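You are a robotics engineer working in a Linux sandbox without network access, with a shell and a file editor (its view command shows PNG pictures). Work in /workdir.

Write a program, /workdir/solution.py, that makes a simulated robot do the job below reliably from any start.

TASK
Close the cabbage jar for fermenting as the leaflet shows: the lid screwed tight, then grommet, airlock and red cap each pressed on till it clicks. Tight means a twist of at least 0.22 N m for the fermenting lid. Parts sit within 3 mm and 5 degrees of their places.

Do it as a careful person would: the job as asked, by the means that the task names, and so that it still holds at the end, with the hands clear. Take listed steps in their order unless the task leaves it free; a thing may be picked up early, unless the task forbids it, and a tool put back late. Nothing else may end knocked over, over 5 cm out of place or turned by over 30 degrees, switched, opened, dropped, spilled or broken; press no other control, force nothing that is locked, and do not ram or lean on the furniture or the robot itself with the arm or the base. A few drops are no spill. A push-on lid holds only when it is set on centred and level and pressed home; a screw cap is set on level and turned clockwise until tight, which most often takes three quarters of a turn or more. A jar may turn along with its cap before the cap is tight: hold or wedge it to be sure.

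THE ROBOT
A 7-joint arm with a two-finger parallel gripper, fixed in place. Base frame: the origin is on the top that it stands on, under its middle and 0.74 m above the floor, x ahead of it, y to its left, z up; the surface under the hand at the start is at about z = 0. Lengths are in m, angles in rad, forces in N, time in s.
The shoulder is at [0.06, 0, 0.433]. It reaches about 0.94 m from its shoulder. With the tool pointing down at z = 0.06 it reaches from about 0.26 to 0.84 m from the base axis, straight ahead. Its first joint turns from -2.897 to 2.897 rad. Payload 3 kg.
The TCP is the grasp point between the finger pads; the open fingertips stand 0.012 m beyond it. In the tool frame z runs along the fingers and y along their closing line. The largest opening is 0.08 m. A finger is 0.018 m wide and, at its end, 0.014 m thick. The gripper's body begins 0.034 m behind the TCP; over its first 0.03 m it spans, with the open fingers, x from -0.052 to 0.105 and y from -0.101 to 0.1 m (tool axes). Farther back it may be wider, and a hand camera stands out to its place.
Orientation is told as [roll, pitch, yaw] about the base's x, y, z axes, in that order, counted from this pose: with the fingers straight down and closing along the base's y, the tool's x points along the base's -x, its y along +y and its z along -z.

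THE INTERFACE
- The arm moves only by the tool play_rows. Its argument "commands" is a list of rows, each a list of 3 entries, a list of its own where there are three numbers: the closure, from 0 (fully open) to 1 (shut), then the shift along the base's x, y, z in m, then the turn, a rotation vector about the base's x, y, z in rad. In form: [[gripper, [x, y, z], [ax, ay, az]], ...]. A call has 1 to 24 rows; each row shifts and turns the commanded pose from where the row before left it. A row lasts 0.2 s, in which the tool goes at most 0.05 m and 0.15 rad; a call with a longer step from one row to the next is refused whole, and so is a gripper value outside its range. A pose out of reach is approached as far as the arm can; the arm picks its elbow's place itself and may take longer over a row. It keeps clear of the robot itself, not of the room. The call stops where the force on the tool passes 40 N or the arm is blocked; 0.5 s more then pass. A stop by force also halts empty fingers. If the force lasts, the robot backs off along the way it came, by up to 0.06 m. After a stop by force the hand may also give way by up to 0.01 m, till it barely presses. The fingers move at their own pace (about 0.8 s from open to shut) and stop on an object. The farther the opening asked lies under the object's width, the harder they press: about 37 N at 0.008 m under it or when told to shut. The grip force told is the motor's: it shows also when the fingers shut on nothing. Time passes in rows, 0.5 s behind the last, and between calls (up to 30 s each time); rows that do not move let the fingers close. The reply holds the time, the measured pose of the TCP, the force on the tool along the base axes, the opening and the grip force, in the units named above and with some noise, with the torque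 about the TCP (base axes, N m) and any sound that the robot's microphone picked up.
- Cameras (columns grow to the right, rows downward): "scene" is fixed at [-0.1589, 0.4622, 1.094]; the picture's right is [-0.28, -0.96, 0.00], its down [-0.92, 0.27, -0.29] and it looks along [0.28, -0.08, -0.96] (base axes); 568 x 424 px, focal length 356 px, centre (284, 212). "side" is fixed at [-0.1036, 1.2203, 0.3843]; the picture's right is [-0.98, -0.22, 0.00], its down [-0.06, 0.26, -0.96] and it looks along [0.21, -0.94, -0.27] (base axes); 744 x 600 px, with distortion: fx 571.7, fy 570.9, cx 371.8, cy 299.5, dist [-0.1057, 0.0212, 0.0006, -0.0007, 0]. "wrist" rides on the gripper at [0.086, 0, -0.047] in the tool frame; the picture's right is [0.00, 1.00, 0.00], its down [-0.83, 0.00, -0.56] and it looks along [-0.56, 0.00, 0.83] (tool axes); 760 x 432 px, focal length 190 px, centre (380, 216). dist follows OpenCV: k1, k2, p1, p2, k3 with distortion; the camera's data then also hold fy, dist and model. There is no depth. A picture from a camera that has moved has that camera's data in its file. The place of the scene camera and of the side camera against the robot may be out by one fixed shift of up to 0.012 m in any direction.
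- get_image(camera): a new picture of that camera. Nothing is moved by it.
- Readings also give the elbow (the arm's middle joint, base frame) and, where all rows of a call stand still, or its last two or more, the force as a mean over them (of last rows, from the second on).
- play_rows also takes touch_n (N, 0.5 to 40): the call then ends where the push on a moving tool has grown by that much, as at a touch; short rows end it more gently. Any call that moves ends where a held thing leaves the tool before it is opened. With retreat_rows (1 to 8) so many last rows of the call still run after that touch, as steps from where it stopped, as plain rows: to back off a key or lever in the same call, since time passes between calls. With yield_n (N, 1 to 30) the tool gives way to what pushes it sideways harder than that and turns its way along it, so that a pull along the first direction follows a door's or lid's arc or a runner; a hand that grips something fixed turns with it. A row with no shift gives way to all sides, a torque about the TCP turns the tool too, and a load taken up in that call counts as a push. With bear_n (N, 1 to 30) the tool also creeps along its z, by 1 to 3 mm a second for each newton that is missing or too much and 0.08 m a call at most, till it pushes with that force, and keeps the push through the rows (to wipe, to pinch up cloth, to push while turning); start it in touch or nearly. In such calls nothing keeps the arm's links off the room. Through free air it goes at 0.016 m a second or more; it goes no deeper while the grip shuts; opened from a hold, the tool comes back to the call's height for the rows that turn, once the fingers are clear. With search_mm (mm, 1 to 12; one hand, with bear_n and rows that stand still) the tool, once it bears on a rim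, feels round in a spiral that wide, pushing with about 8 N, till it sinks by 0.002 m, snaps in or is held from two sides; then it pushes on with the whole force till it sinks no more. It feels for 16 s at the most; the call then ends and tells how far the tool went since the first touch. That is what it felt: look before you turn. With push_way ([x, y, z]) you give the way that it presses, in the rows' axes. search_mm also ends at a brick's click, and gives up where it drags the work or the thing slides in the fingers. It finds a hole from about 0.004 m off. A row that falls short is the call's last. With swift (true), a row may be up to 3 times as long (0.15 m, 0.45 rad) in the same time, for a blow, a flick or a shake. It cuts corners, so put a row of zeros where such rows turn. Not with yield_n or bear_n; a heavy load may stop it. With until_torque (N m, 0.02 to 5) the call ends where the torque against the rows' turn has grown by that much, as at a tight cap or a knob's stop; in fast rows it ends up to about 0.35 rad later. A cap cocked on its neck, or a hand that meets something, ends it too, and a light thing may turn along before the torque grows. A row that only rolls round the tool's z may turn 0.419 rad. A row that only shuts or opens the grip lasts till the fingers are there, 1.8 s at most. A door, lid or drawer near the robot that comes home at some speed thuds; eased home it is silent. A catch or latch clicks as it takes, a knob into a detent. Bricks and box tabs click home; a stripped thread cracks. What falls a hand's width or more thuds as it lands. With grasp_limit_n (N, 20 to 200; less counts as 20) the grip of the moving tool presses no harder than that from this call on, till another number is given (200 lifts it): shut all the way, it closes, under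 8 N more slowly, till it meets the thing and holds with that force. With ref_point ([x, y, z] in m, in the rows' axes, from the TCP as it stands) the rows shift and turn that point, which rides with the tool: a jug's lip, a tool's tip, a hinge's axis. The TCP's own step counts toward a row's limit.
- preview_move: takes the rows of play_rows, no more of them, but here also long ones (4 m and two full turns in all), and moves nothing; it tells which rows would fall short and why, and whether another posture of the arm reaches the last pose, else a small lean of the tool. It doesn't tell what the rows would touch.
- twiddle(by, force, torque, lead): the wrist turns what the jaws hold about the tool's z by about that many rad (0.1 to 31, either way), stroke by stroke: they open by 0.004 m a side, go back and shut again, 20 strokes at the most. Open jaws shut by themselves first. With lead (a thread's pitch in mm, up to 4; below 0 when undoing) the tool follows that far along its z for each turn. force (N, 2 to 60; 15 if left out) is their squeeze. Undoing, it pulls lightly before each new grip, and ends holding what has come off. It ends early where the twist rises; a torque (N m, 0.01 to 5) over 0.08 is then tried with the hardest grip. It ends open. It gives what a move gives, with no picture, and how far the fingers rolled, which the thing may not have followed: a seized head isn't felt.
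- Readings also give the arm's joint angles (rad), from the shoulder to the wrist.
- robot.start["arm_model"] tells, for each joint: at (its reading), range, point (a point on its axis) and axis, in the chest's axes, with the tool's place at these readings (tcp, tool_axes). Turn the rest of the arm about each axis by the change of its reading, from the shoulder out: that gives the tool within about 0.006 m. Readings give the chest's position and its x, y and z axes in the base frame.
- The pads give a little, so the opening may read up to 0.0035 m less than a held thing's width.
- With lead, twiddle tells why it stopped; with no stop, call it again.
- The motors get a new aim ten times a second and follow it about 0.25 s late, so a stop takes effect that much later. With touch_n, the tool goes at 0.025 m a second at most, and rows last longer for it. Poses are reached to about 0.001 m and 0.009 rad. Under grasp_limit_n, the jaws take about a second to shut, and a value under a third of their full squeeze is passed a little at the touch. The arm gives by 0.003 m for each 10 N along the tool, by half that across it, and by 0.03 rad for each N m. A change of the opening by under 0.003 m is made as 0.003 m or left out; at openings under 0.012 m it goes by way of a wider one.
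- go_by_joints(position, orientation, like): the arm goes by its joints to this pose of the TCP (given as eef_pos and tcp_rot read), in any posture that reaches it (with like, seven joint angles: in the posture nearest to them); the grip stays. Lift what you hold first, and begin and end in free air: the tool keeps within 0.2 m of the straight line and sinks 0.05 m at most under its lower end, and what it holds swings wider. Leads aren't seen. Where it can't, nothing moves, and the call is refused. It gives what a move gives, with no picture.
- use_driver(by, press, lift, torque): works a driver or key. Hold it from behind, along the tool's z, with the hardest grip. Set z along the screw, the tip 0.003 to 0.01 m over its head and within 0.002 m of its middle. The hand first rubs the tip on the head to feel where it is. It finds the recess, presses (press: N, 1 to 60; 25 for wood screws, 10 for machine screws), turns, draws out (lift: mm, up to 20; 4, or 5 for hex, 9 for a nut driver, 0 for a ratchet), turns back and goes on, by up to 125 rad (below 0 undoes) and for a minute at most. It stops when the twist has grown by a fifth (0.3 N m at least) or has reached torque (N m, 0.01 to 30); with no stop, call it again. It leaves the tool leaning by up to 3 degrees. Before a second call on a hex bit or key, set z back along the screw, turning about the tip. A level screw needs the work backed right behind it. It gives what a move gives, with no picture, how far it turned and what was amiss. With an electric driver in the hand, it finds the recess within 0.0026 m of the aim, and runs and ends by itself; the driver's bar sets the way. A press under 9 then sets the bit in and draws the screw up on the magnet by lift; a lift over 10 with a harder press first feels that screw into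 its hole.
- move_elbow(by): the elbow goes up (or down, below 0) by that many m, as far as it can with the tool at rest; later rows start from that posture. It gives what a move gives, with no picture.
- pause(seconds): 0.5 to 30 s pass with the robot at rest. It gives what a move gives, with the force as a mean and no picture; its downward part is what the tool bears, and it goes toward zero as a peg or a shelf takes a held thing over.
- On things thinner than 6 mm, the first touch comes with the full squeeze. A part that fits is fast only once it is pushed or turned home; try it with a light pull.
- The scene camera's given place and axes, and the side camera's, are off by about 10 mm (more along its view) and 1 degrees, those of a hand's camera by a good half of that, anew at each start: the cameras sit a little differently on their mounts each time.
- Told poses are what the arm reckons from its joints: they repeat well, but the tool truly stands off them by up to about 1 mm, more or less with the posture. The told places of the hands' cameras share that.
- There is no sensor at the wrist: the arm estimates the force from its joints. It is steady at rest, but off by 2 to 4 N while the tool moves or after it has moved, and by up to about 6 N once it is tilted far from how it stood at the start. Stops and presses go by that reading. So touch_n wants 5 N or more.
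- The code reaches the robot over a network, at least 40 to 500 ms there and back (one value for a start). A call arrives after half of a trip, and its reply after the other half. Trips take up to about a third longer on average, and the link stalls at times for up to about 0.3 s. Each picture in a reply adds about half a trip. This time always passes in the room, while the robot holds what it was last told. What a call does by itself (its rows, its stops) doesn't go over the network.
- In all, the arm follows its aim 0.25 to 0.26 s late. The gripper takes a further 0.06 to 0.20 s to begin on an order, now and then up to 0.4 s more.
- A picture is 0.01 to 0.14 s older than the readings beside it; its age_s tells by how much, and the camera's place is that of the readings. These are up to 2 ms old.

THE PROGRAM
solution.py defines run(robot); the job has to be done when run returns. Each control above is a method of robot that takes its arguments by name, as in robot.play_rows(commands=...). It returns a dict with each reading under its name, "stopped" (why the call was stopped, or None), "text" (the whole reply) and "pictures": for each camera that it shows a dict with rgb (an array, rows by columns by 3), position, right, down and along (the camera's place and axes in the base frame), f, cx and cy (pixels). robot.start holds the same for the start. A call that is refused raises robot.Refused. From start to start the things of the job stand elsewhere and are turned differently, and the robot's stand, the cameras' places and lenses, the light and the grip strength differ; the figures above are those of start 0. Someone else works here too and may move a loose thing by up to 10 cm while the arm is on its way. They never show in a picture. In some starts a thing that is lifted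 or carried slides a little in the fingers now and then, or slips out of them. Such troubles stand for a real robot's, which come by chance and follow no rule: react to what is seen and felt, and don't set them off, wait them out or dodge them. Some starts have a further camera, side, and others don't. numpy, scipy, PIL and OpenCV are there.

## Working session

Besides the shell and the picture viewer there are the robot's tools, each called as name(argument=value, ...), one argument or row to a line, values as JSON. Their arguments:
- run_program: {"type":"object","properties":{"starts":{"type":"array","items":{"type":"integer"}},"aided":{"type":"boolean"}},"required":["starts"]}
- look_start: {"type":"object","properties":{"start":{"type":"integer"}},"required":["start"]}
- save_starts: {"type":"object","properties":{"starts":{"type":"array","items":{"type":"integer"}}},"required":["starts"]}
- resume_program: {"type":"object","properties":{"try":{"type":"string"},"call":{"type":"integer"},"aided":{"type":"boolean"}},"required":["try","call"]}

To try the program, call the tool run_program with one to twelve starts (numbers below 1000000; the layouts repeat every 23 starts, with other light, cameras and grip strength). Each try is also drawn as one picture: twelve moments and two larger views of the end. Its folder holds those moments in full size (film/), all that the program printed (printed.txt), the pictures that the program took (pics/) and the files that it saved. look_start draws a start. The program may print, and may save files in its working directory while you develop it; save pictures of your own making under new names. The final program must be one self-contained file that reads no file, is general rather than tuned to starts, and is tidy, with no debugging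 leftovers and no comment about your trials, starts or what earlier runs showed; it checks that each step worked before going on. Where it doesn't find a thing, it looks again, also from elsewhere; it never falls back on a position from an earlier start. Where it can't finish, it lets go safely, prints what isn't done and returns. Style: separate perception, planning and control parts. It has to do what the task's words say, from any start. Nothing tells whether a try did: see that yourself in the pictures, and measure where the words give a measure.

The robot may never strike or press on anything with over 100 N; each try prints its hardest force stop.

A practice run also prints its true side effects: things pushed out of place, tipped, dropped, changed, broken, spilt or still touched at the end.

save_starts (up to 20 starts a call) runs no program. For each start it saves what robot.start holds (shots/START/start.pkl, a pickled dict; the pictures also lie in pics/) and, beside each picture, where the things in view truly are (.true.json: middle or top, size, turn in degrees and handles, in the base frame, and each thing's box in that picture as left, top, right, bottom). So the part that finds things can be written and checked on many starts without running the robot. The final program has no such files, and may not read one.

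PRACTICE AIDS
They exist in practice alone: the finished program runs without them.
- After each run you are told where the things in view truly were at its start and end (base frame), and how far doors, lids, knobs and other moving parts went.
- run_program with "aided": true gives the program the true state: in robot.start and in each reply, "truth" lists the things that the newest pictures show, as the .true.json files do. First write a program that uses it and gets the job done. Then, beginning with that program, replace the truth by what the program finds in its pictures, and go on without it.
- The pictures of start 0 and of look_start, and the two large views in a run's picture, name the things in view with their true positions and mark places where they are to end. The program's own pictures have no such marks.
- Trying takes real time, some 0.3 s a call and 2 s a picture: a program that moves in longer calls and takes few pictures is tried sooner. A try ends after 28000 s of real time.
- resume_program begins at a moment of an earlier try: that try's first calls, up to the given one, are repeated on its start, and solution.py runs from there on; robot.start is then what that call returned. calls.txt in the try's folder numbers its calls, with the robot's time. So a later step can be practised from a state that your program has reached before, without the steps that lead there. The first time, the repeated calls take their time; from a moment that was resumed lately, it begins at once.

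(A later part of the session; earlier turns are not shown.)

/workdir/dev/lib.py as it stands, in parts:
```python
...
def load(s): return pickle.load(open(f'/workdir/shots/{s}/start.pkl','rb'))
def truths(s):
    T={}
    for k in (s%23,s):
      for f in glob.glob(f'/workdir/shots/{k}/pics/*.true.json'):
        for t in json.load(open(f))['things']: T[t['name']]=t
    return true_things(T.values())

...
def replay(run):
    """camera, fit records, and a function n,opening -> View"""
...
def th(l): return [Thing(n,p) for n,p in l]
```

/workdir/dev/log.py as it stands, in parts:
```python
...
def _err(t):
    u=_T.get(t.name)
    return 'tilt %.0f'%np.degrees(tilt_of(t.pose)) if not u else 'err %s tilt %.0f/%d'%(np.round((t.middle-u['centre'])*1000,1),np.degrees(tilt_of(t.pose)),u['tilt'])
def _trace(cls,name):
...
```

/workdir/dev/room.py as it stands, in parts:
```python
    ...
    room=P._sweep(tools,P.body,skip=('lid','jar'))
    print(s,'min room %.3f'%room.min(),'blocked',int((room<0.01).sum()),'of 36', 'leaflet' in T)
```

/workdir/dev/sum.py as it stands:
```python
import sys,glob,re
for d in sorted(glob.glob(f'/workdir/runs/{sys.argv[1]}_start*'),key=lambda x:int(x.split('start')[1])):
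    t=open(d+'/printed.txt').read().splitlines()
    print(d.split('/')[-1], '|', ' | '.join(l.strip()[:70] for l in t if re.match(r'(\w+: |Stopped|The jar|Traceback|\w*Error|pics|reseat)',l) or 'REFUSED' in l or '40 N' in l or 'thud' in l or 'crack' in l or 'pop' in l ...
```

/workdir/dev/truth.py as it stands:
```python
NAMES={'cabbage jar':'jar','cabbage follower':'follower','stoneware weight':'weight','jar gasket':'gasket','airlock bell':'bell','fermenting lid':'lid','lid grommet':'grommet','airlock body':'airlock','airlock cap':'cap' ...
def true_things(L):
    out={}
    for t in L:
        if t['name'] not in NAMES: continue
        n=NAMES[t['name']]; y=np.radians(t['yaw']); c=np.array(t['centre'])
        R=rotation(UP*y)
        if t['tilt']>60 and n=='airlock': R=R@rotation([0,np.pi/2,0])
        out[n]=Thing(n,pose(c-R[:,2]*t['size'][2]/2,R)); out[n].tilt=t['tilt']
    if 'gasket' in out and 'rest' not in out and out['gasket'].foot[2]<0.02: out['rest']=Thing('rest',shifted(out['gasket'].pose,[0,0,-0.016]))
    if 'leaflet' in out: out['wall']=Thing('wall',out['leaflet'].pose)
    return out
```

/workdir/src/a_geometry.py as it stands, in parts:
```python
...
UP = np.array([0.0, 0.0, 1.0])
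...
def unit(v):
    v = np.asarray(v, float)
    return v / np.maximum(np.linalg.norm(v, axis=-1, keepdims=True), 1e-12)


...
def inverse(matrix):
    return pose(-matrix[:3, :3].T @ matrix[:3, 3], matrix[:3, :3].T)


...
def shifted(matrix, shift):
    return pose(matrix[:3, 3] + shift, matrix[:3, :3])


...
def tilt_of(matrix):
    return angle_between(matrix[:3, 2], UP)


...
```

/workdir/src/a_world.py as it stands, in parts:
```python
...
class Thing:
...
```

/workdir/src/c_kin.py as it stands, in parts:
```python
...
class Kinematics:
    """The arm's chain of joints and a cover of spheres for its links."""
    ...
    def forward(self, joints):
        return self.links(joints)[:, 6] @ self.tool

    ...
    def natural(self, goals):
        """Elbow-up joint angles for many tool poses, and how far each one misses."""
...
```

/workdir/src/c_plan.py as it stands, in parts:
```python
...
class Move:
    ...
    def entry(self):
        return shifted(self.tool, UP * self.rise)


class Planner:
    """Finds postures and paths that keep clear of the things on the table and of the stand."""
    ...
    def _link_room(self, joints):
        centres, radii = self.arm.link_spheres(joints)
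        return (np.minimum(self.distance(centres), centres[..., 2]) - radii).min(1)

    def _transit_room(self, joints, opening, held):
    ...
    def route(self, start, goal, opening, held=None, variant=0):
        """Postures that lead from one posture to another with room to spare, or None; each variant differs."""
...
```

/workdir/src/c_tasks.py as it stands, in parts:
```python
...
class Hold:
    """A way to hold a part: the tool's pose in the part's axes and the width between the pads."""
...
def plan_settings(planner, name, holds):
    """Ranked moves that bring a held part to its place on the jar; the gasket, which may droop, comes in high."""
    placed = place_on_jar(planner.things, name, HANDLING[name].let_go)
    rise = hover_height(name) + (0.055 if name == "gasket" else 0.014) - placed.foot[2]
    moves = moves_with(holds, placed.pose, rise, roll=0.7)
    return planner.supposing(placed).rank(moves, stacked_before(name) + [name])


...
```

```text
   stop t 966.5 [0.3087, 0.2097, 0.2568] [1.0, -0.1, -0.2] stopped in row 8: the force on the tool changed by as much as was aske
The jar is closed.
withdraw t 968.6 [0.3083 0.2096 0.2862]
pics 68 calls 408
                                                                                                                                                                                                                                                                                                                                                                                                                                                                                                                                                                                                                                                                                                                                                                                                                                                                                                                                                                                                                                                                                                                                                                                                                                                            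                                                                                                                                                                                                                                                                                                                                                                                                                                                                                                                                                                                                                                                                                                                .

start 55: the program ran to its end; ended at 962 s after 524 calls; force stops 0; side effects: none; picture: runs/058_start55/film.png
truly, at the start (base frame, m): cabbage jar middle [0.448, -0.143, 0.075], turned -178.0 degrees; cabbage follower middle [0.659, -0.248, 0.023], turned -5.0 degrees; stoneware weight middle [0.742, -0.03, 0.014], turned 111.0 degrees; jar gasket middle [0.662, -0.468, 0.018], turned 167.0 degrees; airlock bell middle [0.269, -0.041, 0.018], turned 128.0 degrees; fermenting lid middle [0.221, -0.392, 0.019], turned 2.0 degrees; lid grommet middle [0.342, -0.132, 0.009], turned 178.0 degrees; airlock body middle [0.267, -0.187, 0.045], turned -42.0 degrees; airlock cap middle [0.023, -0.348, 0.006], turned 163.0 degrees; airlock block middle [0.275, -0.218, 0.012], turned -171.0 degrees
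truly, at the end (base frame, m): cabbage jar middle [0.448, -0.143, 0.075], turned -180.0 degrees; cabbage follower middle [0.448, -0.142, 0.115], turned -87.0 degrees; stoneware weight middle [0.448, -0.143, 0.111], turned -171.0 degrees; jar gasket middle [0.447, -0.142, 0.132], turned 128.0 degrees; airlock bell middle [0.449, -0.143, 0.208], turned 119.0 degrees; fermenting lid middle [0.448, -0.143, 0.153], turned 40.0 degrees; lid grommet middle [0.448, -0.143, 0.171], turned -41.0 degrees; airlock body middle [0.448, -0.143, 0.201], turned -41.0 degrees; airlock cap middle [0.448, -0.142, 0.239], turned 152.0 degrees; airlock block middle [0.275, -0.219, 0.012], turned -171.0 degrees
 0.0409
  pic 66 stack airlock conf [0.66] moved [-0.3 -0.2  0. ] err [-0.9  0.7  0. ] tilt 0/0
let_go t 914.0 [ 0.4461 -0.1424  0.2505]
inspect cap t 917.7 [ 0.4455 -0.1428  0.2756]
  pic 68 fit cap 1 conf 0.89 moved [ 1.3 -0.1 -0.4] err [ 0.4 -0.4 -0.4] tilt 0/0 w 0.0799
press_home cap t 937.5 [ 0.4464 -0.1425  0.3048]
   HEARD snap t 950.3 [0.4478, -0.1418, 0.2568] [0.9, -1.1, 0.4]
   stop t 950.3 [0.4478, -0.1418, 0.2568] [0.9, -1.1, 0.4] stopped in row 9: the force on the tool changed by as much as was aske
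The jar is closed.
withdraw t 952.3 [ 0.4474 -0.1416  0.2862]
pics 68 calls 456
                                                                                                                                                                                                                                                                                                                                                                                                                                                                                                                                                                                                                                                                                                                                                                                                                                                                                                                                                                                                                                                                                                                                                                                                                                                                                                                                                                                                                                                                                                                                                                                                                                                                                                                                                                                                                                                                                                                                                                            .

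start 56: the program ran to its end; ended at 1269 s after 710 calls; force stops 1, the hardest at 40 N; side effects: none; picture: runs/058_start56/film.png
truly, at the start (base frame, m): cabbage jar middle [0.403, -0.139, 0.075], turned 86.0 degrees; cabbage follower middle [0.417, 0.119, 0.023], turned 19.0 degrees; stoneware weight middle [0.174, -0.209, 0.014], turned -97.0 degrees; jar gasket middle [0.204, 0.167, 0.018], turned 20.0 degrees; airlock bell middle [0.842, -0.157, 0.018], turned 144.0 degrees; fermenting lid middle [0.64, 0.07, 0.019], turned 0.0 degrees; lid grommet middle [0.887, -0.053, 0.009], turned -141.0 degrees; airlock body middle [0.587, -0.148, 0.018], turned -24.0 degrees; airlock cap middle [0.789, 0.048, 0.006], turned 120.0 degrees
truly, at the end (base frame, m): cabbage jar middle [0.399, -0.139, 0.075], turned 82.0 degrees; cabbage follower middle [0.4, -0.141, 0.115], turned 75.0 degrees; stoneware weight middle [0.399, -0.141, 0.111], turned -110.0 degrees; jar gasket middle [0.399, -0.139, 0.132], turned -43.0 degrees; airlock bell middle [0.914, -0.169, 0.018], turned 150.0 degrees; fermenting lid middle [0.399, -0.139, 0.153], turned 73.0 degrees; lid grommet middle [0.399, -0.139, 0.171], turned 45.0 degrees; airlock body middle [0.399, -0.139, 0.201], turned -19.0 degrees; airlock cap middle [0.789, 0.048, 0.006], turned 120.0 degrees
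bell t 1198.8 [ 0.6885 -0.1273  0.0777]
bell: the arm finds no way there
recover bell t 1198.8 [ 0.6885 -0.1273  0.0777]
find_again bell t 1209.8 [ 0.6881 -0.127   0.1283]
  pic 107 fallen bell (array([ 0.914, -0.169,  0.018]), 'err [ 0.1  0.2 -0.5] tilt 0/0')
  pic 110 fallen bell (array([ 0.914, -0.169,  0.018]), 'err [ 0.3  0.  -0.5] tilt 0/0')
  right way err [ 0.3  0.  -0.5] tilt 0/0
take bell t 1253.6 [ 0.6883 -0.1268  0.0779]
bell: the arm finds no way there
Stopped: the bell did not get to its place. Not done: bell, cap.
withdraw t 1253.6 [ 0.6883 -0.1268  0.0779]
pics 110 calls 600
                                                                                                                                                                                                                                                                                                                                                                                                                                                                                                                                                                                                                                                                                                                                                                                                                                                                                                                                                                                                                                                                                                                                                                                                                                                                                                                                                                                                                                                                                                                                                                                                                                                                                                                                                                                                                                                                          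                                                                                                  .

start 57: the program ran to its end; ended at 905 s after 525 calls; force stops 0; side effects: none; picture: runs/058_start57/film.png
truly, at the start (base frame, m): cabbage jar middle [0.739, 0.048, 0.075], turned -153.0 degrees; cabbage follower middle [0.577, 0.34, 0.023], turned 129.0 degrees; stoneware weight middle [0.749, 0.457, 0.014], turned -95.0 degrees; jar gasket middle [0.866, 0.231, 0.018], turned -131.0 degrees; airlock bell middle [0.468, -0.196, 0.018], turned 63.0 degrees; fermenting lid middle [0.531, -0.035, 0.019], turned 100.0 degrees; lid grommet middle [0.342, 0.047, 0.009], turned -52.0 degrees; airlock body middle [0.292, -0.195, 0.018], turned -84.0 degrees; airlock cap middle [0.33, -0.096, 0.006], turned -80.0 degrees; sauerkraut leaflet middle [0.561, -0.31, 0.133], turned -133.0 degrees
truly, at the end (base frame, m): cabbage jar middle [0.739, 0.048, 0.075], turned -155.0 degrees; cabbage follower middle [0.739, 0.048, 0.115], turned -92.0 degrees; stoneware weight middle [0.739, 0.047, 0.111], turned -19.0 degrees; jar gasket middle [0.74, 0.047, 0.132], turned 179.0 degrees; airlock bell middle [0.738, 0.05, 0.208], turned 153.0 degrees; fermenting lid middle [0.739, 0.048, 0.153], turned 40.0 degrees; lid grommet middle [0.739, 0.048, 0.171], turned -22.0 degrees; airlock body middle [0.739, 0.048, 0.201], turned -60.0 degrees; airlock cap middle [0.739, 0.048, 0.237], turned -110.0 degrees; airlock block middle [0.389, 0.021, 0.012], turned -135.0 degrees
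8.4 [0.7388 0.049  0.2775]
  pic 68 fit cap 1 conf 0.83 moved [ 1.  -0.7 -1.1] err [ 0.4 -0.1 -1.1] tilt 2/0 w 0.0800
press_home cap t 867.4 [0.6983 0.0465 0.3053]
   stop t 879.2 [0.7388, 0.0488, 0.2566] [-1.0, -0.5, 1.9] stopped in row 9: the force on the tool changed by as much as was aske
   HEARD snap t 891.1 [0.7385, 0.0482, 0.2551] [-0.2, 0.2, 7.9]
   press 0.0(-1,-0,2) 0.0(-1,-1,3) 0.1(-2,-1,4) 0.3(-1,-1,5) 0.3(-2,-0,5) 0.4(-1,+0,7) 0.4(-0,-1,8) 0.4(-0,-1,8) 1.5(-0,+0,8) 1.4(-1,-1,3) 0.6(-1,-0,-1) catches 3
The jar is closed.
withdraw t 895.8 [0.7382 0.0482 0.287 ]
pics 68 calls 457
                                                                                                                                                                                                                                                                                                                                                                                                                                                                                                                                                                                                                                                                                                                                                                                                                                                                                                                                                                                                                                                                                                                                                                                                                                                                                                                                                                                                                                                                                                                                                                                                                                                                                                                                                                                                                                                                          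                                                                                                  .

start 58: the program ran to its end; ended at 965 s after 575 calls; force stops 0; side effects: none; picture: runs/058_start58/film.png
truly, at the start (base frame, m): cabbage jar middle [0.689, 0.12, 0.075], turned -54.0 degrees; cabbage follower middle [0.451, 0.361, 0.023], turned -131.0 degrees; stoneware weight middle [0.721, 0.53, 0.014], turned -68.0 degrees; jar gasket middle [0.818, 0.308, 0.018], turned -116.0 degrees; airlock bell middle [0.298, -0.02, 0.018], turned 155.0 degrees; fermenting lid middle [0.486, -0.069, 0.019], turned 130.0 degrees; lid grommet middle [0.615, -0.03, 0.009], turned 76.0 degrees; airlock body middle [0.489, 0.16, 0.018], turned -17.0 degrees; airlock cap middle [0.316, -0.166, 0.006], turned -107.0 degrees; sauerkraut leaflet middle [0.534, -0.339, 0.133], turned -129.0 degrees; airlock block middle [0.389, 0.021, 0.012], turned -135.0 degrees
truly, at the end (base frame, m): cabbage jar middle [0.688, 0.12, 0.075], turned -56.0 degrees; cabbage follower middle [0.689, 0.119, 0.115], turned -173.0 degrees; stoneware weight middle [0.689, 0.12, 0.111], turned -29.0 degrees; jar gasket middle [0.688, 0.12, 0.132], turned -118.0 degrees; airlock bell middle [0.688, 0.12, 0.208], turned 167.0 degrees; fermenting lid middle [0.688, 0.12, 0.153], turned -42.0 degrees; lid grommet middle [0.688, 0.12, 0.171], turned -53.0 degrees; airlock body middle [0.688, 0.12, 0.201], turned -34.0 degrees; airlock cap middle [0.689, 0.12, 0.238], turned 167.0 degrees; airlock block middle [0.389, 0.021, 0.012], turned -135.0 degrees
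.4] tilt 0/1 w 0.0411
  pic 75 stack airlock conf [0.77] moved [ 0.1 -0.1  0. ] err [-0.2  0.1  0. ] tilt 0/0
let_go t 917.3 [0.6875 0.1203 0.2509]
inspect cap t 920.3 [0.6874 0.1202 0.2775]
  pic 77 fit cap 1 conf 0.87 moved [ 0.4 -0.4 -1.9] err [-0.8 -0.2 -0.9] tilt 0/0 w 0.0801
press_home cap t 934.7 [0.6881 0.1195 0.3046]
   HEARD snap t 949.4 [0.6884, 0.1202, 0.2567] [-0.7, 0.2, 2.3]
   stop t 949.4 [0.6884, 0.1202, 0.2567] [-0.7, 0.2, 2.3] stopped in row 9: the force on the tool changed by as much as was aske
The jar is closed.
withdraw t 951.3 [0.6883 0.1199 0.2869]
pics 77 calls 497
                                                                                                                                                                                                                                                                                                                                                                                                                                                                                                                                                                                                                                                                                                                                                                                                                                                                                                                                                                                                                                                                                                                                                                                                                                                                                                                                                                                                                                                                                                                                                                                                                                                                                                                                                                                                                                                                          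                                                                                                  .

start 60: the program ran to its end; ended at 826 s after 473 calls; force stops 0; side effects: none; picture: runs/058_start60/film.png
truly, at the start (base frame, m): cabbage jar middle [0.528, -0.041, 0.075], turned 83.0 degrees; cabbage follower middle [0.391, 0.195, 0.023], turned -171.0 degrees; stoneware weight middle [0.529, 0.307, 0.014], turned 134.0 degrees; jar gasket middle [0.756, 0.052, 0.018], turned -105.0 degrees; airlock bell middle [0.298, -0.023, 0.018], turned 102.0 degrees; fermenting lid middle [0.425, -0.205, 0.019], turned -134.0 degrees; lid grommet middle [0.248, -0.336, 0.009], turned 69.0 degrees; airlock body middle [0.272, 0.076, 0.018], turned 152.0 degrees; airlock cap middle [0.246, -0.249, 0.006], turned 130.0 degrees
truly, at the end (base frame, m): cabbage jar middle [0.527, -0.04, 0.075], turned 80.0 degrees; cabbage follower middle [0.527, -0.04, 0.115], turned -3.0 degrees; stoneware weight middle [0.528, -0.04, 0.111], turned 72.0 degrees; jar gasket middle [0.528, -0.04, 0.132], turned 95.0 degrees; airlock bell middle [0.528, -0.039, 0.208], turned 101.0 degrees; fermenting lid middle [0.527, -0.04, 0.153], turned 173.0 degrees; lid grommet middle [0.527, -0.04, 0.171], turned 102.0 degrees; airlock body middle [0.527, -0.04, 0.201], turned -6.0 degrees; airlock cap middle [0.527, -0.04, 0.238], turned -139.0 degrees; airlock block middle [0.247, -0.12, 0.012], turned -135.0 degrees
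 0.0407
  pic 66 stack airlock conf [0.77] moved [-0.2 -0.1  0. ] err [-0.5 -0.3  0. ] tilt 0/0
let_go t 789.0 [ 0.5266 -0.0406  0.2516]
inspect cap t 792.3 [ 0.5269 -0.042   0.2779]
  pic 68 fit cap 1 conf 0.86 moved [-0.2  1.6 -1. ] err [-0.7  1.2  0. ] tilt 1/0 w 0.0799
press_home cap t 802.5 [ 0.5265 -0.0403  0.3048]
   HEARD snap t 814.6 [0.5266, -0.0407, 0.2565] [2.5, -0.5, 2.4]
   stop t 814.6 [0.5266, -0.0407, 0.2565] [2.5, -0.5, 2.4] stopped in row 8: the force on the tool changed by as much as was aske
The jar is closed.
withdraw t 816.5 [ 0.5263 -0.0402  0.2863]
pics 68 calls 404
                                                                                                                                                                                                                                                                                                                                                                                                                                                                                                                                                                                                                                                                                                                                                                                                                                                                                                                                                                                                                                                                                                                                                                                                                                                                                                                                                                                                                                                                                                                                                                                                                                                                                                                                                                                                                                                                          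                                                                                                  .

start 61: the program ran to its end; ended at 1027 s after 604 calls; force stops 0; side effects: none; picture: runs/058_start61/film.png
truly, at the start (base frame, m): cabbage jar middle [0.406, 0.235, 0.075], turned 57.0 degrees; cabbage follower middle [0.606, 0.312, 0.023], turned -119.0 degrees; stoneware weight middle [0.761, 0.454, 0.014], turned -136.0 degrees; jar gasket middle [0.846, 0.182, 0.018], turned -130.0 degrees; airlock bell middle [0.34, 0.064, 0.018], turned 101.0 degrees; fermenting lid middle [0.519, -0.074, 0.019], turned -135.0 degrees; lid grommet middle [0.603, 0.07, 0.009], turned -13.0 degrees; airlock body middle [0.515, 0.116, 0.018], turned 118.0 degrees; airlock cap middle [0.296, -0.122, 0.006], turned 34.0 degrees; airlock block middle [0.389, 0.021, 0.012], turned -135.0 degrees
truly, at the end (base frame, m): cabbage jar middle [0.405, 0.235, 0.075], turned 53.0 degrees; cabbage follower middle [0.405, 0.236, 0.115], turned 78.0 degrees; stoneware weight middle [0.406, 0.236, 0.111], turned 123.0 degrees; jar gasket middle [0.405, 0.235, 0.132], turned 27.0 degrees; airlock bell middle [0.403, 0.234, 0.208], turned 171.0 degrees; fermenting lid middle [0.405, 0.235, 0.153], turned -59.0 degrees; lid grommet middle [0.405, 0.235, 0.171], turned -12.0 degrees; airlock body middle [0.405, 0.235, 0.201], turned -165.0 degrees; airlock cap middle [0.405, 0.235, 0.237], turned 94.0 degrees; airlock block middle [0.389, 0.021, 0.012], turned -135.0 degrees
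 0.252 ]
inspect cap t 985.7 [0.4061 0.2347 0.2783]
  pic 85 fit cap 1 conf 0.86 moved [-0.4  0.1 -0.8] err [ 0.9  0.9 -0.8] tilt 2/0 w 0.0799
press_home cap t 995.5 [0.4063 0.2362 0.3049]
   stop t 1007.3 [0.4074, 0.2357, 0.2568] [0.0, 0.9, -0.7] stopped in row 9: the force on the tool changed by as much as was aske
   HEARD snap t 1016.3 [0.4068, 0.236, 0.2557] [0.4, 0.8, 8.3]
   press -0.1(+1,+0,-1) 0.0(+0,+1,1) 0.1(-0,+1,4) 0.2(+1,-0,3) 0.3(+0,+1,5) 0.4(-0,+1,8) 1.1(+1,+0,8) 1.0(+1,+2,4) 0.1(+0,+0,0) catches 3
The jar is closed.
withdraw t 1020.7 [0.4061 0.2355 0.2868]
pics 85 calls 519
                                                                                                                                                                                                                                                                                                                                                                                                                                                                                                                                                                                                                                                                                                                                                                                                                                                                                                                                                                                                                                                                                                                                                                                                                                                                                                                                                                                                                                                                                                                                                                                                                                                                                                                                                                                                                                                                          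                                                                                                  .
```

```bash
cd /workdir; python3 dev/sum.py 058 | cut -c1-600; grep -n "" runs/058_start56/printed.txt | cut -c1-190 | sed -n '/take bell/,$p' | head -50
```

```text
058_start4 | The jar is closed. | pics 77 calls 481
058_start46 | HEARD thud t 590.3 [0.4057, 0.1088, 0.2436] [-0.8, -0.3, 0.9] | airlock: it has slipped out of the fingers | cap: it is not where it was | The jar is closed. | pics 91 calls 531
058_start51 | follower: it has slipped out of the fingers | weight: it has slipped out of the fingers | The jar is closed. | pics 86 calls 557
058_start52 | HEARD pop t 802.0 [0.4316, 0.5456, 0.2489] [0.2, -1.0, 1.0] | The jar is closed. | pics 68 calls 447
058_start53 | follower: it has slipped out of the fingers | gasket: it has slipped out of the fingers | HEARD thud, thud t 803.9 [0.4663, -0.1247, 0.286] [1.9, -1.5, -1.3] | bell: it has slipped out of the fingers | The jar is closed. | pics 93 calls 549
058_start54 | The jar is closed. | pics 68 calls 408
058_start55 | The jar is closed. | pics 68 calls 456
058_start56 | stop t 323.4 [0.3992, 0.0578, 0.179] [2.6, 0.7, -0.4] the force on the | gasket: the arm was stopped on its way | gasket: it is not seen between the fingers | bell: it is not in the hand | bell: the arm finds no way there | bell: the arm finds no way there | bell: the arm finds no way there | bell: the arm finds no way there | bell: the arm finds no way there | bell: the arm finds no way there | bell: the arm finds no way there | Stopped: the bell did not get to its place. Not done: bell, cap. | pics 110 calls 600
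058_start57 | The jar is closed. | pics 68 calls 457
058_start58 | REFUSED [-0.41  0.47 -0.34  2.83 -0.84 -0.21 -3.2 ] [-0.13 -0.36 -0.58 | The jar is closed. | pics 77 calls 497
058_start60 | REFUSED [-0.78  0.47 -0.33  2.81 -0.88 -0.18 -3.18] [-0.46 -0.35 -0.6  | The jar is closed. | pics 68 calls 404
058_start61 | airlock: it is not in the hand | The jar is closed. | pics 85 calls 519
131:take bell t 840.5 [ 0.3985 -0.1418  0.2833]
132:  pic 67 fit bell 1 conf 0.86 moved [-0.4  0.2  0. ] err [ 0.7 -0.1 -0.5] tilt 0/0 w 0.0408
133:bell: it is not in the hand
134:recover bell t 877.3 [ 0.8414 -0.1568  0.0404]
135:find_again bell t 881.8 [ 0.8413 -0.1565  0.0893]
136:  pic 71 fallen bell (array([ 0.914, -0.169,  0.018]), 'err [ 0.1 -0.  -0.5] tilt 0/0')
137:  pic 74 fallen bell (array([ 0.914, -0.169,  0.018]), 'err [ 0.3  0.1 -0.5] tilt 0/0')
138:  right way err [ 0.3  0.1 -0.5] tilt 0/0
139:take bell t 930.9 [ 0.6883 -0.1276  0.0781]
140:bell: the arm finds no way there
141:recover bell t 930.9 [ 0.6883 -0.1276  0.0781]
142:find_again bell t 942.3 [ 0.6884 -0.1275  0.1274]
143:  pic 77 fallen bell (array([ 0.914, -0.169,  0.018]), 'err [-0.1  0.  -0.5] tilt 0/0')
144:  pic 80 fallen bell (array([ 0.914, -0.169,  0.018]), 'err [ 0.1 -0.  -0.5] tilt 0/0')
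145:  right way err [ 0.1 -0.  -0.5] tilt 0/0
146:take bell t 984.8 [ 0.6886 -0.1276  0.0778]
147:bell: the arm finds no way there
148:recover bell t 984.8 [ 0.6886 -0.1276  0.0778]
149:find_again bell t 995.5 [ 0.6878 -0.1275  0.1277]
150:  pic 83 fallen bell (array([ 0.914, -0.169,  0.018]), 'err [ 0.1  0.1 -0.5] tilt 0/0')
151:  pic 86 fallen bell (array([ 0.914, -0.169,  0.018]), 'err [ 0.5 -0.2 -0.5] tilt 0/0')
152:  right way err [ 0.5 -0.2 -0.5] tilt 0/0
153:take bell t 1037.9 [ 0.6887 -0.1272  0.0778]
154:bell: the arm finds no way there
155:recover bell t 1037.9 [ 0.6887 -0.1272  0.0778]
156:find_again bell t 1049.0 [ 0.6881 -0.1272  0.1278]
157:  pic 89 fallen bell (array([ 0.914, -0.169,  0.018]), 'err [ 0.1  0.1 -0.5] tilt 0/0')
158:  pic 92 fallen bell (array([ 0.914, -0.169,  0.018]), 'err [ 0.4 -0.1 -0.5] tilt 0/0')
159:  right way err [ 0.4 -0.1 -0.5] tilt 0/0
160:take bell t 1091.5 [ 0.6885 -0.1273  0.0776]
161:bell: the arm finds no way there
162:recover bell t 1091.5 [ 0.6885 -0.1273  0.0776]
163:find_again bell t 1102.2 [ 0.6881 -0.1274  0.1275]
164:  pic 95 fallen bell (array([ 0.914, -0.169,  0.018]), 'err [ 0.3  0.  -0.5] tilt 0/0')
165:  pic 98 fallen bell (array([ 0.914, -0.169,  0.018]), 'err [ 0.2 -0.2 -0.5] tilt 0/0')
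166:  right way err [ 0.2 -0.2 -0.5] tilt 0/0
167:take bell t 1144.9 [ 0.6886 -0.1272  0.078 ]
168:bell: the arm finds no way there
169:recover bell t 1144.9 [ 0.6886 -0.1272  0.078 ]
170:find_again bell t 1155.8 [ 0.688  -0.1273  0.1277]
171:  pic 101 fallen bell (array([ 0.914, -0.169,  0.018]), 'err [ 0.2  0.1 -0.5] tilt 0/0')
172:  pic 104 fallen bell (array([ 0.914, -0.169,  0.018]), 'err [ 0.1  0.1 -0.5] tilt 0/0')
173:  right way err [ 0.1  0.1 -0.5] tilt 0/0
174:take bell t 1198.8 [ 0.6885 -0.1273  0.0777]
175:bell: the arm finds no way there
176:recover bell t 1198.8 [ 0.6885 -0.1273  0.0777]
177:find_again bell t 1209.8 [ 0.6881 -0.127   0.1283]
178:  pic 107 fallen bell (array([ 0.914, -0.169,  0.018]), 'err [ 0.1  0.2 -0.5] tilt 0/0')
179:  pic 110 fallen bell (array([ 0.914, -0.169,  0.018]), 'err [ 0.3  0.  -0.5] tilt 0/0')
180:  right way err [ 0.3  0.  -0.5] tilt 0/0
```

View /workdir/runs/058_start56/film.png

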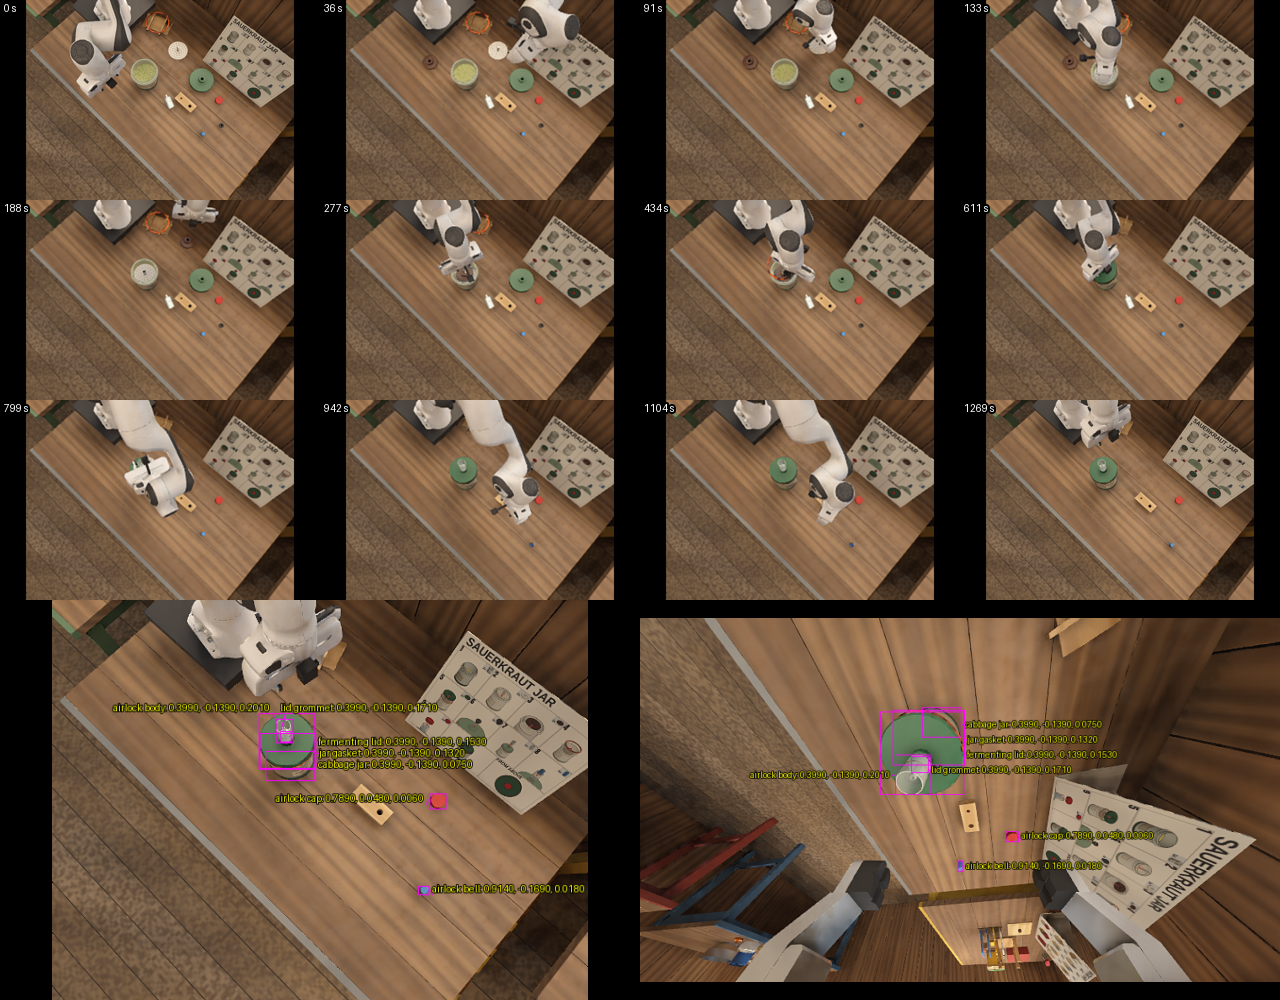

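```bash
cd /workdir && cat > /tmp/dist.py <<'E'
exec(open('/workdir/dev/lib.py').read())
import re,os
for d in sorted(glob.glob('/workdir/runs/0[3-9]*_start*')):
    try: t=open(d+'/printed.txt').read().splitlines()
    except: continue
    s=int(d.split('start')[1]); 
    try: W=truths(s)
    except Exception as e: continue
    seen=set()
    for i,l in enumerate(t):
        m=re.match(r'(\w+): it (is not where it was|is not in the hand)|(\w+): the hand met something on',l)
        if 'FORCED' in l or 'slipped' in l: seen.add(l.split(':')[0])
        if m:
            n=m.group(1) or m.group(3)
            if n in seen: continue
            seen.add(n)
            for k in t[i:i+8]:
                q=re.search(r'(fallen|find) '+n+r' \(array\(\[(.*?)\]',k)
                if q and n in W:
                    p=np.array([float(x) for x in q.group(2).split(',')]); o=W[n].middle; r=unit((o-[0.06,0,0])*(1,1,0)); v=(p-o)*(1,1,0)
                    print(d.split('/')[-1],n,l.split(':')[1][:22],'from',o.round(2),'by %.3f'%np.linalg.norm(v),'radial angle %.0f'%np.degrees(np.arctan2(np.cross(r,v)[2],r@v)),'dz %.3f'%(p[2]-o[2])); break
E
python3 /tmp/dist.py; grep -n "" runs/058_start56/printed.txt | cut -c1-190 | sed -n '/take gasket/,/take lid/p' | head -50; grep -n "" runs/058_start56/calls.txt | sed -n '1,3p;150,175p' | cut -c1-200
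```

```text
046_start11 grommet  it is not where it wa from [0.34 0.05 0.01] by 0.001 radial angle -99 dz 0.000
046_start12 follower  it is not where it wa from [0.45 0.36 0.02] by 0.069 radial angle 84 dz -0.001
046_start13 cap  it is not where it wa from [ 0.23 -0.23  0.01] by 0.050 radial angle -168 dz 0.000
048_start14 weight  it is not where it wa from [0.53 0.31 0.01] by 0.095 radial angle 124 dz 0.000
048_start15 gasket  it is not where it wa from [0.85 0.18 0.02] by 0.001 radial angle -148 dz -0.000
048_start15 airlock  it is not where it wa from [0.52 0.12 0.02] by 0.001 radial angle -104 dz 0.000
048_start16 weight  it is not where it wa from [0.2  0.2  0.01] by 0.001 radial angle 126 dz 0.000
048_start17 airlock  it is not where it wa from [ 0.18 -0.44  0.02] by 0.092 radial angle 41 dz 0.000
048_start22 bell  it is not where it wa from [0.18 0.4  0.02] by 0.076 radial angle 173 dz 0.000
054_start1 grommet  it is not in the hand from [ 0.3  -0.16  0.01] by 0.081 radial angle 174 dz 0.000
057_start2 grommet  it is not in the hand from [ 0.67 -0.37  0.01] by 0.064 radial angle 177 dz 0.000
057_start2 airlock  it is not where it wa from [ 0.83 -0.3   0.02] by 0.002 radial angle 48 dz 0.000
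058_start46 cap  it is not where it wa from [0.16 0.29 0.01] by 0.011 radial angle 70 dz 0.000
058_start56 bell  it is not in the hand from [ 0.84 -0.16  0.02] by 0.073 radial angle 2 dz 0.000
058_start61 airlock  it is not in the hand from [0.52 0.12 0.02] by 0.089 radial angle 79 dz 0.000
41:take gasket t 293.8 [ 0.4026 -0.1393  0.2099]
42:  pic 33 fit gasket 1 conf 0.85 moved [ 0.3 -0.2  0. ] err [0.8 0.2 0.3] tilt 0/0 w 0.0272
43:  pic 34 fit gasket 1 conf 0.82 moved [-2.   1.5  0. ] err [-0.3  1.8  0.3] tilt 0/0 w 0.0054
44:set_on_jar gasket t 321.6 [0.1954 0.2351 0.096 ]
45:   stop t 323.4 [0.3992, 0.0578, 0.179] [2.6, 0.7, -0.4] the force on the tool passed its limit at 40 N (the readings are from 
46:gasket: the arm was stopped on its way
47:recover gasket t 323.4 [0.3992 0.0578 0.179 ]
48:set_on_jar gasket t 326.2 [0.3983 0.0594 0.2281]
49:  pic 35 fit gasket 1 conf 0.22 moved [-2.5  1.2  1.6] err [-5.1  3.3 13.1] tilt 6/16 w 0.0056
50:  pic 35 fit gasket 13 conf 0.22 moved [-2.5  1.2  1.6] err [-5.1  3.3 13.1] tilt 6/16 w 0.0056
51:gasket: it is not seen between the fingers
52:recover gasket t 332.2 [ 0.4185 -0.0752  0.2336]
53:set_down t 336.6 [ 0.4181 -0.0751  0.2834]
54:  pic 36 fit gasket 1 conf 0.45 moved [ 0.4  0.2 -3.5] err [-1.7  0.2  4.6] tilt 4/14 w 0.0056
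55:  pic 36 fit gasket 13 conf 0.39 moved [ 0.2  0.9 -0. ] err [-1.8  0.9  8.1] tilt 21/14 w 0.0056
56:   stop t 359.9 [0.3507, 0.1404, 0.0237] [2.7, 0.3, 1.0] stopped in row 21: the force on the tool changed by as much as was ask
57:let_go t 359.9 [0.3507 0.1404 0.0237]
58:find_again gasket t 365.0 [0.3507 0.1402 0.0947]
59:  pic 39 fallen gasket (array([0.383, 0.08 , 0.002]), 'err [ 0.5 -0.3  0.2] tilt 0/0')
60:  pic 42 fallen gasket (array([0.383, 0.079, 0.002]), 'err [ 0.1 -0.5  0.2] tilt 0/0')
61:take gasket t 402.0 [0.3833 0.0799 0.1244]
62:  pic 43 fit gasket 1 conf 0.85 moved [-0.4  0.2  0. ] err [-0.3 -0.4  0.2] tilt 0/0 w 0.0268
63:  pic 44 fit gasket 1 conf 0.84 moved [-0.4 -0.6  0. ] err [-0.7  0.1  0.2] tilt 0/0 w 0.0066
64:set_on_jar gasket t 428.6 [0.3831 0.1478 0.0837]
65:  pic 45 fit gasket 1 conf 0.71 moved [ 0.3 -2.3 -0. ] err [0.2 0.  1. ] tilt 0/0 w 0.0060
66:  pic 45 stack jar conf [0.37] moved [-0.4  1.4  0. ] err [2.4 1.7 0. ] tilt 0/0
67:  pic 46 fit gasket 1 conf 0.72 moved [-0.1  0.2 -0.2] err [-0.9  0.4  0. ] tilt 0/0 w 0.0060
68:  pic 46 stack jar conf [0.21] moved [ 0.1 -0.1  0. ] err [2.5 1.6 0. ] tilt 0/0
69:let_go t 448.7 [ 0.4697 -0.125   0.1717]
70:inspect gasket t 453.4 [ 0.4694 -0.1255  0.2366]
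71:  pic 48 fit gasket 1 conf 0.71 moved [-3.  -2.2  0.6] err [-0.5 -0.6  0.8] tilt 1/0 w 0.0800
72:press_home gasket t 463.1 [ 0.4028 -0.1382  0.2096]
73:take lid t 463.1 [ 0.4028 -0.1382  0.2096]
1:1 2.2 s go_by_joints
2:2 3.4 s play_rows
3:3 3.7 s get_image
150:150 262.3 s play_rows
151:151 263.3 s play_rows
152:152 264.2 s play_rows
153:153 265.2 s play_rows
154:154 269.7 s play_rows
155:155 271.7 s play_rows
156:156 273.2 s play_rows
157:157 277.0 s play_rows
158:158 278.5 s play_rows
159:159 280.7 s go_by_joints
160:160 282.9 s go_by_joints
161:161 285.2 s go_by_joints
162:162 287.4 s go_by_joints
163:163 288.6 s play_rows
164:164 288.8 s get_image
165:165 290.8 s go_by_joints
166:166 292.7 s go_by_joints
167:167 293.8 s play_rows
168:168 294.1 s get_image
169:169 296.7 s play_rows
170:170 298.6 s go_by_joints
171:171 300.4 s go_by_joints
172:172 302.3 s go_by_joints
173:173 303.4 s go_by_joints
174:174 304.6 s play_rows
175:175 304.8 s get_image
```

```bash
cd /workdir && grep -h "passed its limit" runs/058_start56/*.txt | cut -c1-300 | head -3; sed -n '176,190p' runs/058_start56/calls.txt; grep -n "^[0-9]* 8[5-7][0-9]\.[0-9] s" runs/058_start56/calls.txt; cat > /tmp/g.py <<'E'
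exec(open('/workdir/dev/lib.py').read())
cam,rec,view=replay('058_start56')
r=[r for r in rec if r['views'][0][0]==34][-1]
v=view(*r['views'][0]); L=Thing('gasket',r['out'][0])
things={t.name:t for t in th(r['others'])}
corr,poses=pickle.load(open('/workdir/runs/058_start56/state.pkl','rb'))
things['wall']=Thing('wall',poses['wall'])
S=load(10); P=Planner(Kinematics(S),things)
held=Thing('gasket',inverse(v.tool)@L.pose); hold=Hold(inverse(held.pose),0.0054)
mv=plan_settings(P,'gasket',{hold:0.0})[0]
j0=P.arm.natural([shifted(v.tool,UP*0.07)])[0][0]
print(np.round(j0,2),np.round(mv.entry_joints,2),np.round(mv.entry[:3,3],3))
path=[j0]+P.route(j0,mv.entry_joints,0.0054,held)
for a,b in pairwise(path):
    print('seg',np.round(b,2))
    for j in np.linspace(a,b,12):
        t=P.arm.forward(j)[0]; g=t@held.pose
        print(np.round(t[:3,3],3),'gasket',np.round(g[:3,3],3),'tilt %.0f'%np.degrees(tilt_of(g)),'room %.3f'%P._transit_room(j[None],0.0054,held)[0],'links %.3f'%P._link_room(j[None])[0])
E
python3 /tmp/g.py
```

```text
   stop t 323.4 [0.3992, 0.0578, 0.179] [2.6, 0.7, -0.4] the force on the tool passed its limit at 40 N (the readings are from 
176 309.6 s play_rows
177 310.5 s play_rows
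178 311.5 s play_rows
179 312.4 s play_rows
180 313.5 s play_rows
181 314.9 s play_rows
182 316.0 s play_rows
183 317.2 s play_rows
184 317.4 s get_image
185 321.6 s play_rows
186 323.4 s go_by_joints
187 326.2 s play_rows
188 328.3 s go_by_joints
189 330.1 s play_rows
190 331.1 s play_rows
464:464 851.2 s go_by_joints
465:465 852.4 s play_rows
466:466 852.7 s get_image
467:467 857.2 s play_rows
468:468 858.2 s play_rows
469:469 859.1 s play_rows
470:470 860.1 s play_rows
471:471 861.0 s play_rows
472:472 862.2 s play_rows
473:473 863.3 s play_rows
474:474 864.7 s play_rows
475:475 865.9 s play_rows
476:476 867.3 s play_rows
477:477 868.5 s play_rows
478:478 870.0 s play_rows
479:479 871.1 s play_rows
480:480 872.6 s play_rows
481:481 873.7 s play_rows
482:482 874.9 s play_rows
483:483 876.1 s play_rows
484:484 877.3 s play_rows
485:485 877.6 s get_image
486:486 878.8 s play_rows
[ 0.89  0.34  0.12  2.79  0.75  0.41 -3.06] [-0.2   0.06 -0.    2.53 -0.01  0.98 -3.15] [ 0.418 -0.075  0.233]
seg [ 0.91  0.24  0.08  2.83  0.69  0.48 -2.99]
[0.194 0.235 0.095] gasket [0.203 0.169 0.086] tilt 0 room -0.013 links 0.095
[0.194 0.235 0.098] gasket [0.203 0.169 0.088] tilt 0 room -0.011 links 0.095
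[0.195 0.235 0.1  ] gasket [0.203 0.169 0.091] tilt 0 room -0.008 links 0.096
[0.195 0.235 0.102] gasket [0.203 0.169 0.093] tilt 0 room -0.006 links 0.096
[0.195 0.235 0.104] gasket [0.203 0.169 0.095] tilt 0 room -0.004 links 0.097
[0.195 0.235 0.107] gasket [0.203 0.169 0.097] tilt 0 room -0.002 links 0.098
[0.195 0.235 0.109] gasket [0.203 0.169 0.1  ] tilt 0 room 0.001 links 0.098
[0.195 0.235 0.111] gasket [0.203 0.169 0.102] tilt 0 room 0.003 links 0.099
[0.195 0.235 0.113] gasket [0.203 0.169 0.104] tilt 0 room 0.005 links 0.100
[0.195 0.235 0.116] gasket [0.203 0.169 0.106] tilt 0 room 0.007 links 0.100
[0.194 0.235 0.118] gasket [0.203 0.169 0.108] tilt 0 room 0.009 links 0.101
[0.194 0.235 0.12 ] gasket [0.203 0.169 0.111] tilt 0 room 0.012 links 0.102
seg [-0.2   0.06 -0.    2.53 -0.01  0.98 -3.15]
[0.194 0.235 0.12 ] gasket [0.203 0.169 0.111] tilt 0 room 0.012 links 0.102
[0.223 0.231 0.128] gasket [0.23  0.165 0.117] tilt 1 room 0.023 links 0.109
[0.253 0.222 0.136] gasket [0.257 0.156 0.124] tilt 3 room 0.048 links 0.121
[0.283 0.208 0.145] gasket [0.285 0.141 0.132] tilt 4 room 0.076 links 0.137
[0.311 0.188 0.155] gasket [0.312 0.122 0.14 ] tilt 4 room 0.104 links 0.128
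[0.338 0.163 0.164] gasket [0.337 0.097 0.15 ] tilt 4 room 0.099 links 0.123
[0.362 0.133 0.175] gasket [0.359 0.067 0.16 ] tilt 4 room 0.073 links 0.156
[0.383 0.099 0.185] gasket [0.378 0.033 0.171] tilt 4 room 0.045 links 0.184
[0.4   0.06  0.197] gasket [ 0.392 -0.006  0.183] tilt 4 room 0.030 links 0.190
[0.412 0.018 0.208] gasket [ 0.402 -0.048  0.196] tilt 3 room 0.044 links 0.183
[ 0.418 -0.027  0.22 ] gasket [ 0.405 -0.093  0.209] tilt 1 room 0.059 links 0.183
[ 0.418 -0.075  0.233] gasket [ 0.403 -0.14   0.224] tilt 0 room 0.069 links 0.189
```

```bash
cd /workdir && cat > solution.py <<'E'
def run(robot):
    def show(tag):
        o=robot.get_image(camera='wrist')
        print(tag,[(t['name'],t.get('centre') or t) for t in o['truth'] if 'bell' in t['name']])
    print(robot.start['eef_pos'],robot.start['gripper_width'])
    show('before')
    for w in (0.03,0.024,0.018):
        r=robot.play_rows(commands=[[1-w/0.08,[0,0,0],[0,0,0]]]*3); print(r['gripper_width'],r['finger_force']); show(w)
E
```

```text
(no output)
```

resume_program(
  try="058_start56",
  call=467,
  aided=true,
)

```text
start 56: the program ran to its end; ended at 863 s after 7 calls; force stops 1, the hardest at 40 N; side effects: none; picture: runs/059_start56/film.png
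truly, at the start (base frame, m): cabbage jar middle [0.403, -0.139, 0.075], turned 86.0 degrees; cabbage follower middle [0.417, 0.119, 0.023], turned 19.0 degrees; stoneware weight middle [0.174, -0.209, 0.014], turned -97.0 degrees; jar gasket middle [0.204, 0.167, 0.018], turned 20.0 degrees; airlock bell middle [0.842, -0.157, 0.018], turned 144.0 degrees; fermenting lid middle [0.64, 0.07, 0.019], turned 0.0 degrees; lid grommet middle [0.887, -0.053, 0.009], turned -141.0 degrees; airlock body middle [0.587, -0.148, 0.018], turned -24.0 degrees; airlock cap middle [0.789, 0.048, 0.006], turned 120.0 degrees
truly, at the end (base frame, m): cabbage jar middle [0.399, -0.139, 0.075], turned 82.0 degrees; cabbage follower middle [0.4, -0.141, 0.115], turned 75.0 degrees; stoneware weight middle [0.399, -0.141, 0.111], turned -110.0 degrees; jar gasket middle [0.399, -0.139, 0.132], turned -43.0 degrees; airlock bell middle [0.914, -0.169, 0.018], turned 150.0 degrees; fermenting lid middle [0.399, -0.139, 0.153], turned 73.0 degrees; lid grommet middle [0.399, -0.139, 0.171], turned 45.0 degrees; airlock body middle [0.399, -0.139, 0.201], turned -19.0 degrees; airlock cap middle [0.789, 0.048, 0.006], turned 120.0 degrees; airlock block middle [0.66, -0.09, 0.012], turned 0.0 degrees; sauerkraut leaflet middle [0.773, 0.269, 0.133], turned 0.0 degrees
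[0.8416, -0.157, 0.0397] 0.0408
before [('airlock bell', [0.914, -0.169, 0.018])]
0.0298 0.1
0.03 [('airlock bell', [0.914, -0.169, 0.018])]
0.0238 0.1
0.024 [('airlock bell', [0.914, -0.169, 0.018])]
0.0178 0.0
0.018 [('airlock bell', [0.914, -0.169, 0.018])]
```

```bash
cd /workdir && sed -n '/take cap/,$p' runs/058_start52/printed.txt | cut -c1-220; grep -h -A3 "REFUSED" runs/058_start58/printed.txt runs/058_start60/printed.txt | cut -c1-200; grep -l "HEARD pop" runs/05[0-9]*/printed.txt runs/04[6-9]*/printed.txt
```

```text
take cap t 762.2 [0.4301 0.5415 0.2847]
  pic 63 fit cap 1 conf 0.85 moved [0.4 0.9 0. ] err [ 1.5 -0.2  0. ] tilt 0/0 w 0.0615
  pic 64 fit cap 1 conf 0.62 moved [ 0.1 -0.2  0. ] err [ 1.6 -0.4 -0. ] tilt 0/0 w 0.0412
set_on_jar cap t 783.6 [0.4513 0.0835 0.0856]
  pic 65 fit cap 1 conf 0.76 moved [-0.3 -0.8  0.4] err [1.5 0.1 0.3] tilt 0/0 w 0.0412
  pic 65 stack airlock conf [0.55] moved [1.9 2.  0. ] err [1.7 0.8 0. ] tilt 0/0
  pic 66 fit cap 1 conf 0.76 moved [ 0.2 -0.2  0.4] err [ 1.1 -0.6  0.9] tilt 0/0 w 0.0412
  pic 66 stack airlock conf [0.48] moved [0.2 0.2 0. ] err [1.9 1.1 0. ] tilt 0/0
   HEARD pop t 802.0 [0.4316, 0.5456, 0.2489] [0.2, -1.0, 1.0]
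let_go t 802.0 [0.4316 0.5456 0.2489]
   HEARD snap t 803.1 [0.4312, 0.5447, 0.2487] [0.2, -0.2, 0.6]
inspect cap t 805.0 [0.4317 0.545  0.275 ]
  pic 68 fit cap 1 conf 0.81 moved [-1.1 -1.8  0.4] err [ 1.8 -0.7  1.4] tilt 3/0 w 0.0800
press_home cap t 815.2 [0.4325 0.544  0.3051]
   stop t 826.8 [0.432, 0.5446, 0.2569] [-0.3, -0.9, 1.2] stopped in row 9: the force on the tool changed by as much as was aske
   HEARD snap t 838.4 [0.4323, 0.5445, 0.2556] [-1.0, -0.3, 10.4]
   press 0.0(-1,-0,1) 0.1(+0,-0,3) 0.2(-0,-1,5) 0.2(-0,-1,5) 0.1(+1,-0,6) 0.2(-1,-1,8) 0.3(-0,-0,10) 0.3(-0,-0,10) 1.3(-1,+1,10) 1.2(+2,+1,5) 0.6(+0,-0,0) catches 3
The jar is closed.
withdraw t 843.1 [0.4318 0.5438 0.2872]
pics 68 calls 447
                                                                                                                                                                                                                            
   REFUSED [-0.41  0.47 -0.34  2.83 -0.84 -0.21 -3.2 ] [-0.13 -0.36 -0.58  3.01 -0.43  0.47 -3.6 ]
  pic 74 fit cap 1 conf 0.88 moved [ 1.   1.1 -1.3] err [-0.7 -0.5 -0.3] tilt 0/1 w 0.0411
  pic 74 stack airlock conf [0.75] moved [-0.9  0.3  0. ] err [-0.3  0.2  0. ] tilt 0/0
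  pic 75 fit cap 1 conf 0.90 moved [-0.1 -0.1 -0.2] err [-0.6 -0.1 -0.4] tilt 0/1 w 0.0411
--
   REFUSED [-0.78  0.47 -0.33  2.81 -0.88 -0.18 -3.18] [-0.46 -0.35 -0.6   2.99 -0.44  0.48 -3.6 ]
  pic 65 fit cap 1 conf 0.84 moved [-0.   1.  -0.3] err [-0.5  0.6 -0.4] tilt 0/0 w 0.0407
  pic 65 stack airlock conf [0.74] moved [-0.4 -1.4  0. ] err [-0.3 -0.3  0. ] tilt 0/0
  pic 66 fit cap 1 conf 0.85 moved [-0.3  0.3  0.3] err [-0.6  1.1  0.2] tilt 0/0 w 0.0407
runs/058_start52/printed.txt
runs/048_start14/printed.txt
runs/048_start17/printed.txt
```

```bash
cd /workdir && cat > /tmp/st.py <<'E'
import glob,re,numpy as np
def vec(s): return np.array([float(x) for x in s.split()])
for part in ('cap','bell','airlock','grommet'):
  R=[]
  for d in sorted(glob.glob('/workdir/runs/04[6-9]_start*')+glob.glob('/workdir/runs/05[0-8]_start*')):
    t=open(d+'/printed.txt').read()
    for blk in re.findall(r'set_on_jar %s.*?let_go'%part,t,re.S):
        f=re.findall(r'fit %s \d+ conf [\d.]+ moved \[.*?\] err \[(.*?)\]'%part,blk); s=re.findall(r'stack \S+ conf \[.*?\] moved \[(.*?)\] err \[(.*?)\]',blk)
        if len(f)>=1 and len(s)==2:
            c=vec(f[-1])[:2]; e0=(vec(s[0][1])-vec(s[0][0]))[:2]
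            R.append([*(e0-c),*(vec(s[0][1])[:2]-c),*(vec(s[1][1])[:2]-c)])
            if 'pop' in blk: print(d,np.round(R[-1],1))
  R=np.array(R); N=np.hypot(R[:,::2],R[:,1::2]); print(part,len(R),'rms before/first/second',np.sqrt((N**2).mean(0)).round(2),'max',N.max(0).round(1))
E
python3 /tmp/st.py
```

```text
/workdir/runs/048_start14 [1.5 1.  1.1 1.1 1.2 1. ]
/workdir/runs/048_start17 [0.7 1.6 1.3 0.1 1.8 0.4]
/workdir/runs/058_start52 [-1.3 -0.6  0.6  1.4  0.8  1.7]
cap 23 rms before/first/second [1.26 1.46 1.54] max [2.  2.9 3.1]
bell 28 rms before/first/second [1.82 1.71 1.66] max [4.  4.5 4.5]
airlock 30 rms before/first/second [1.4  1.42 1.51] max [2.9 3.1 3.6]
grommet 25 rms before/first/second [1.79 1.31 1.33] max [3.9 2.5 2.4]
```

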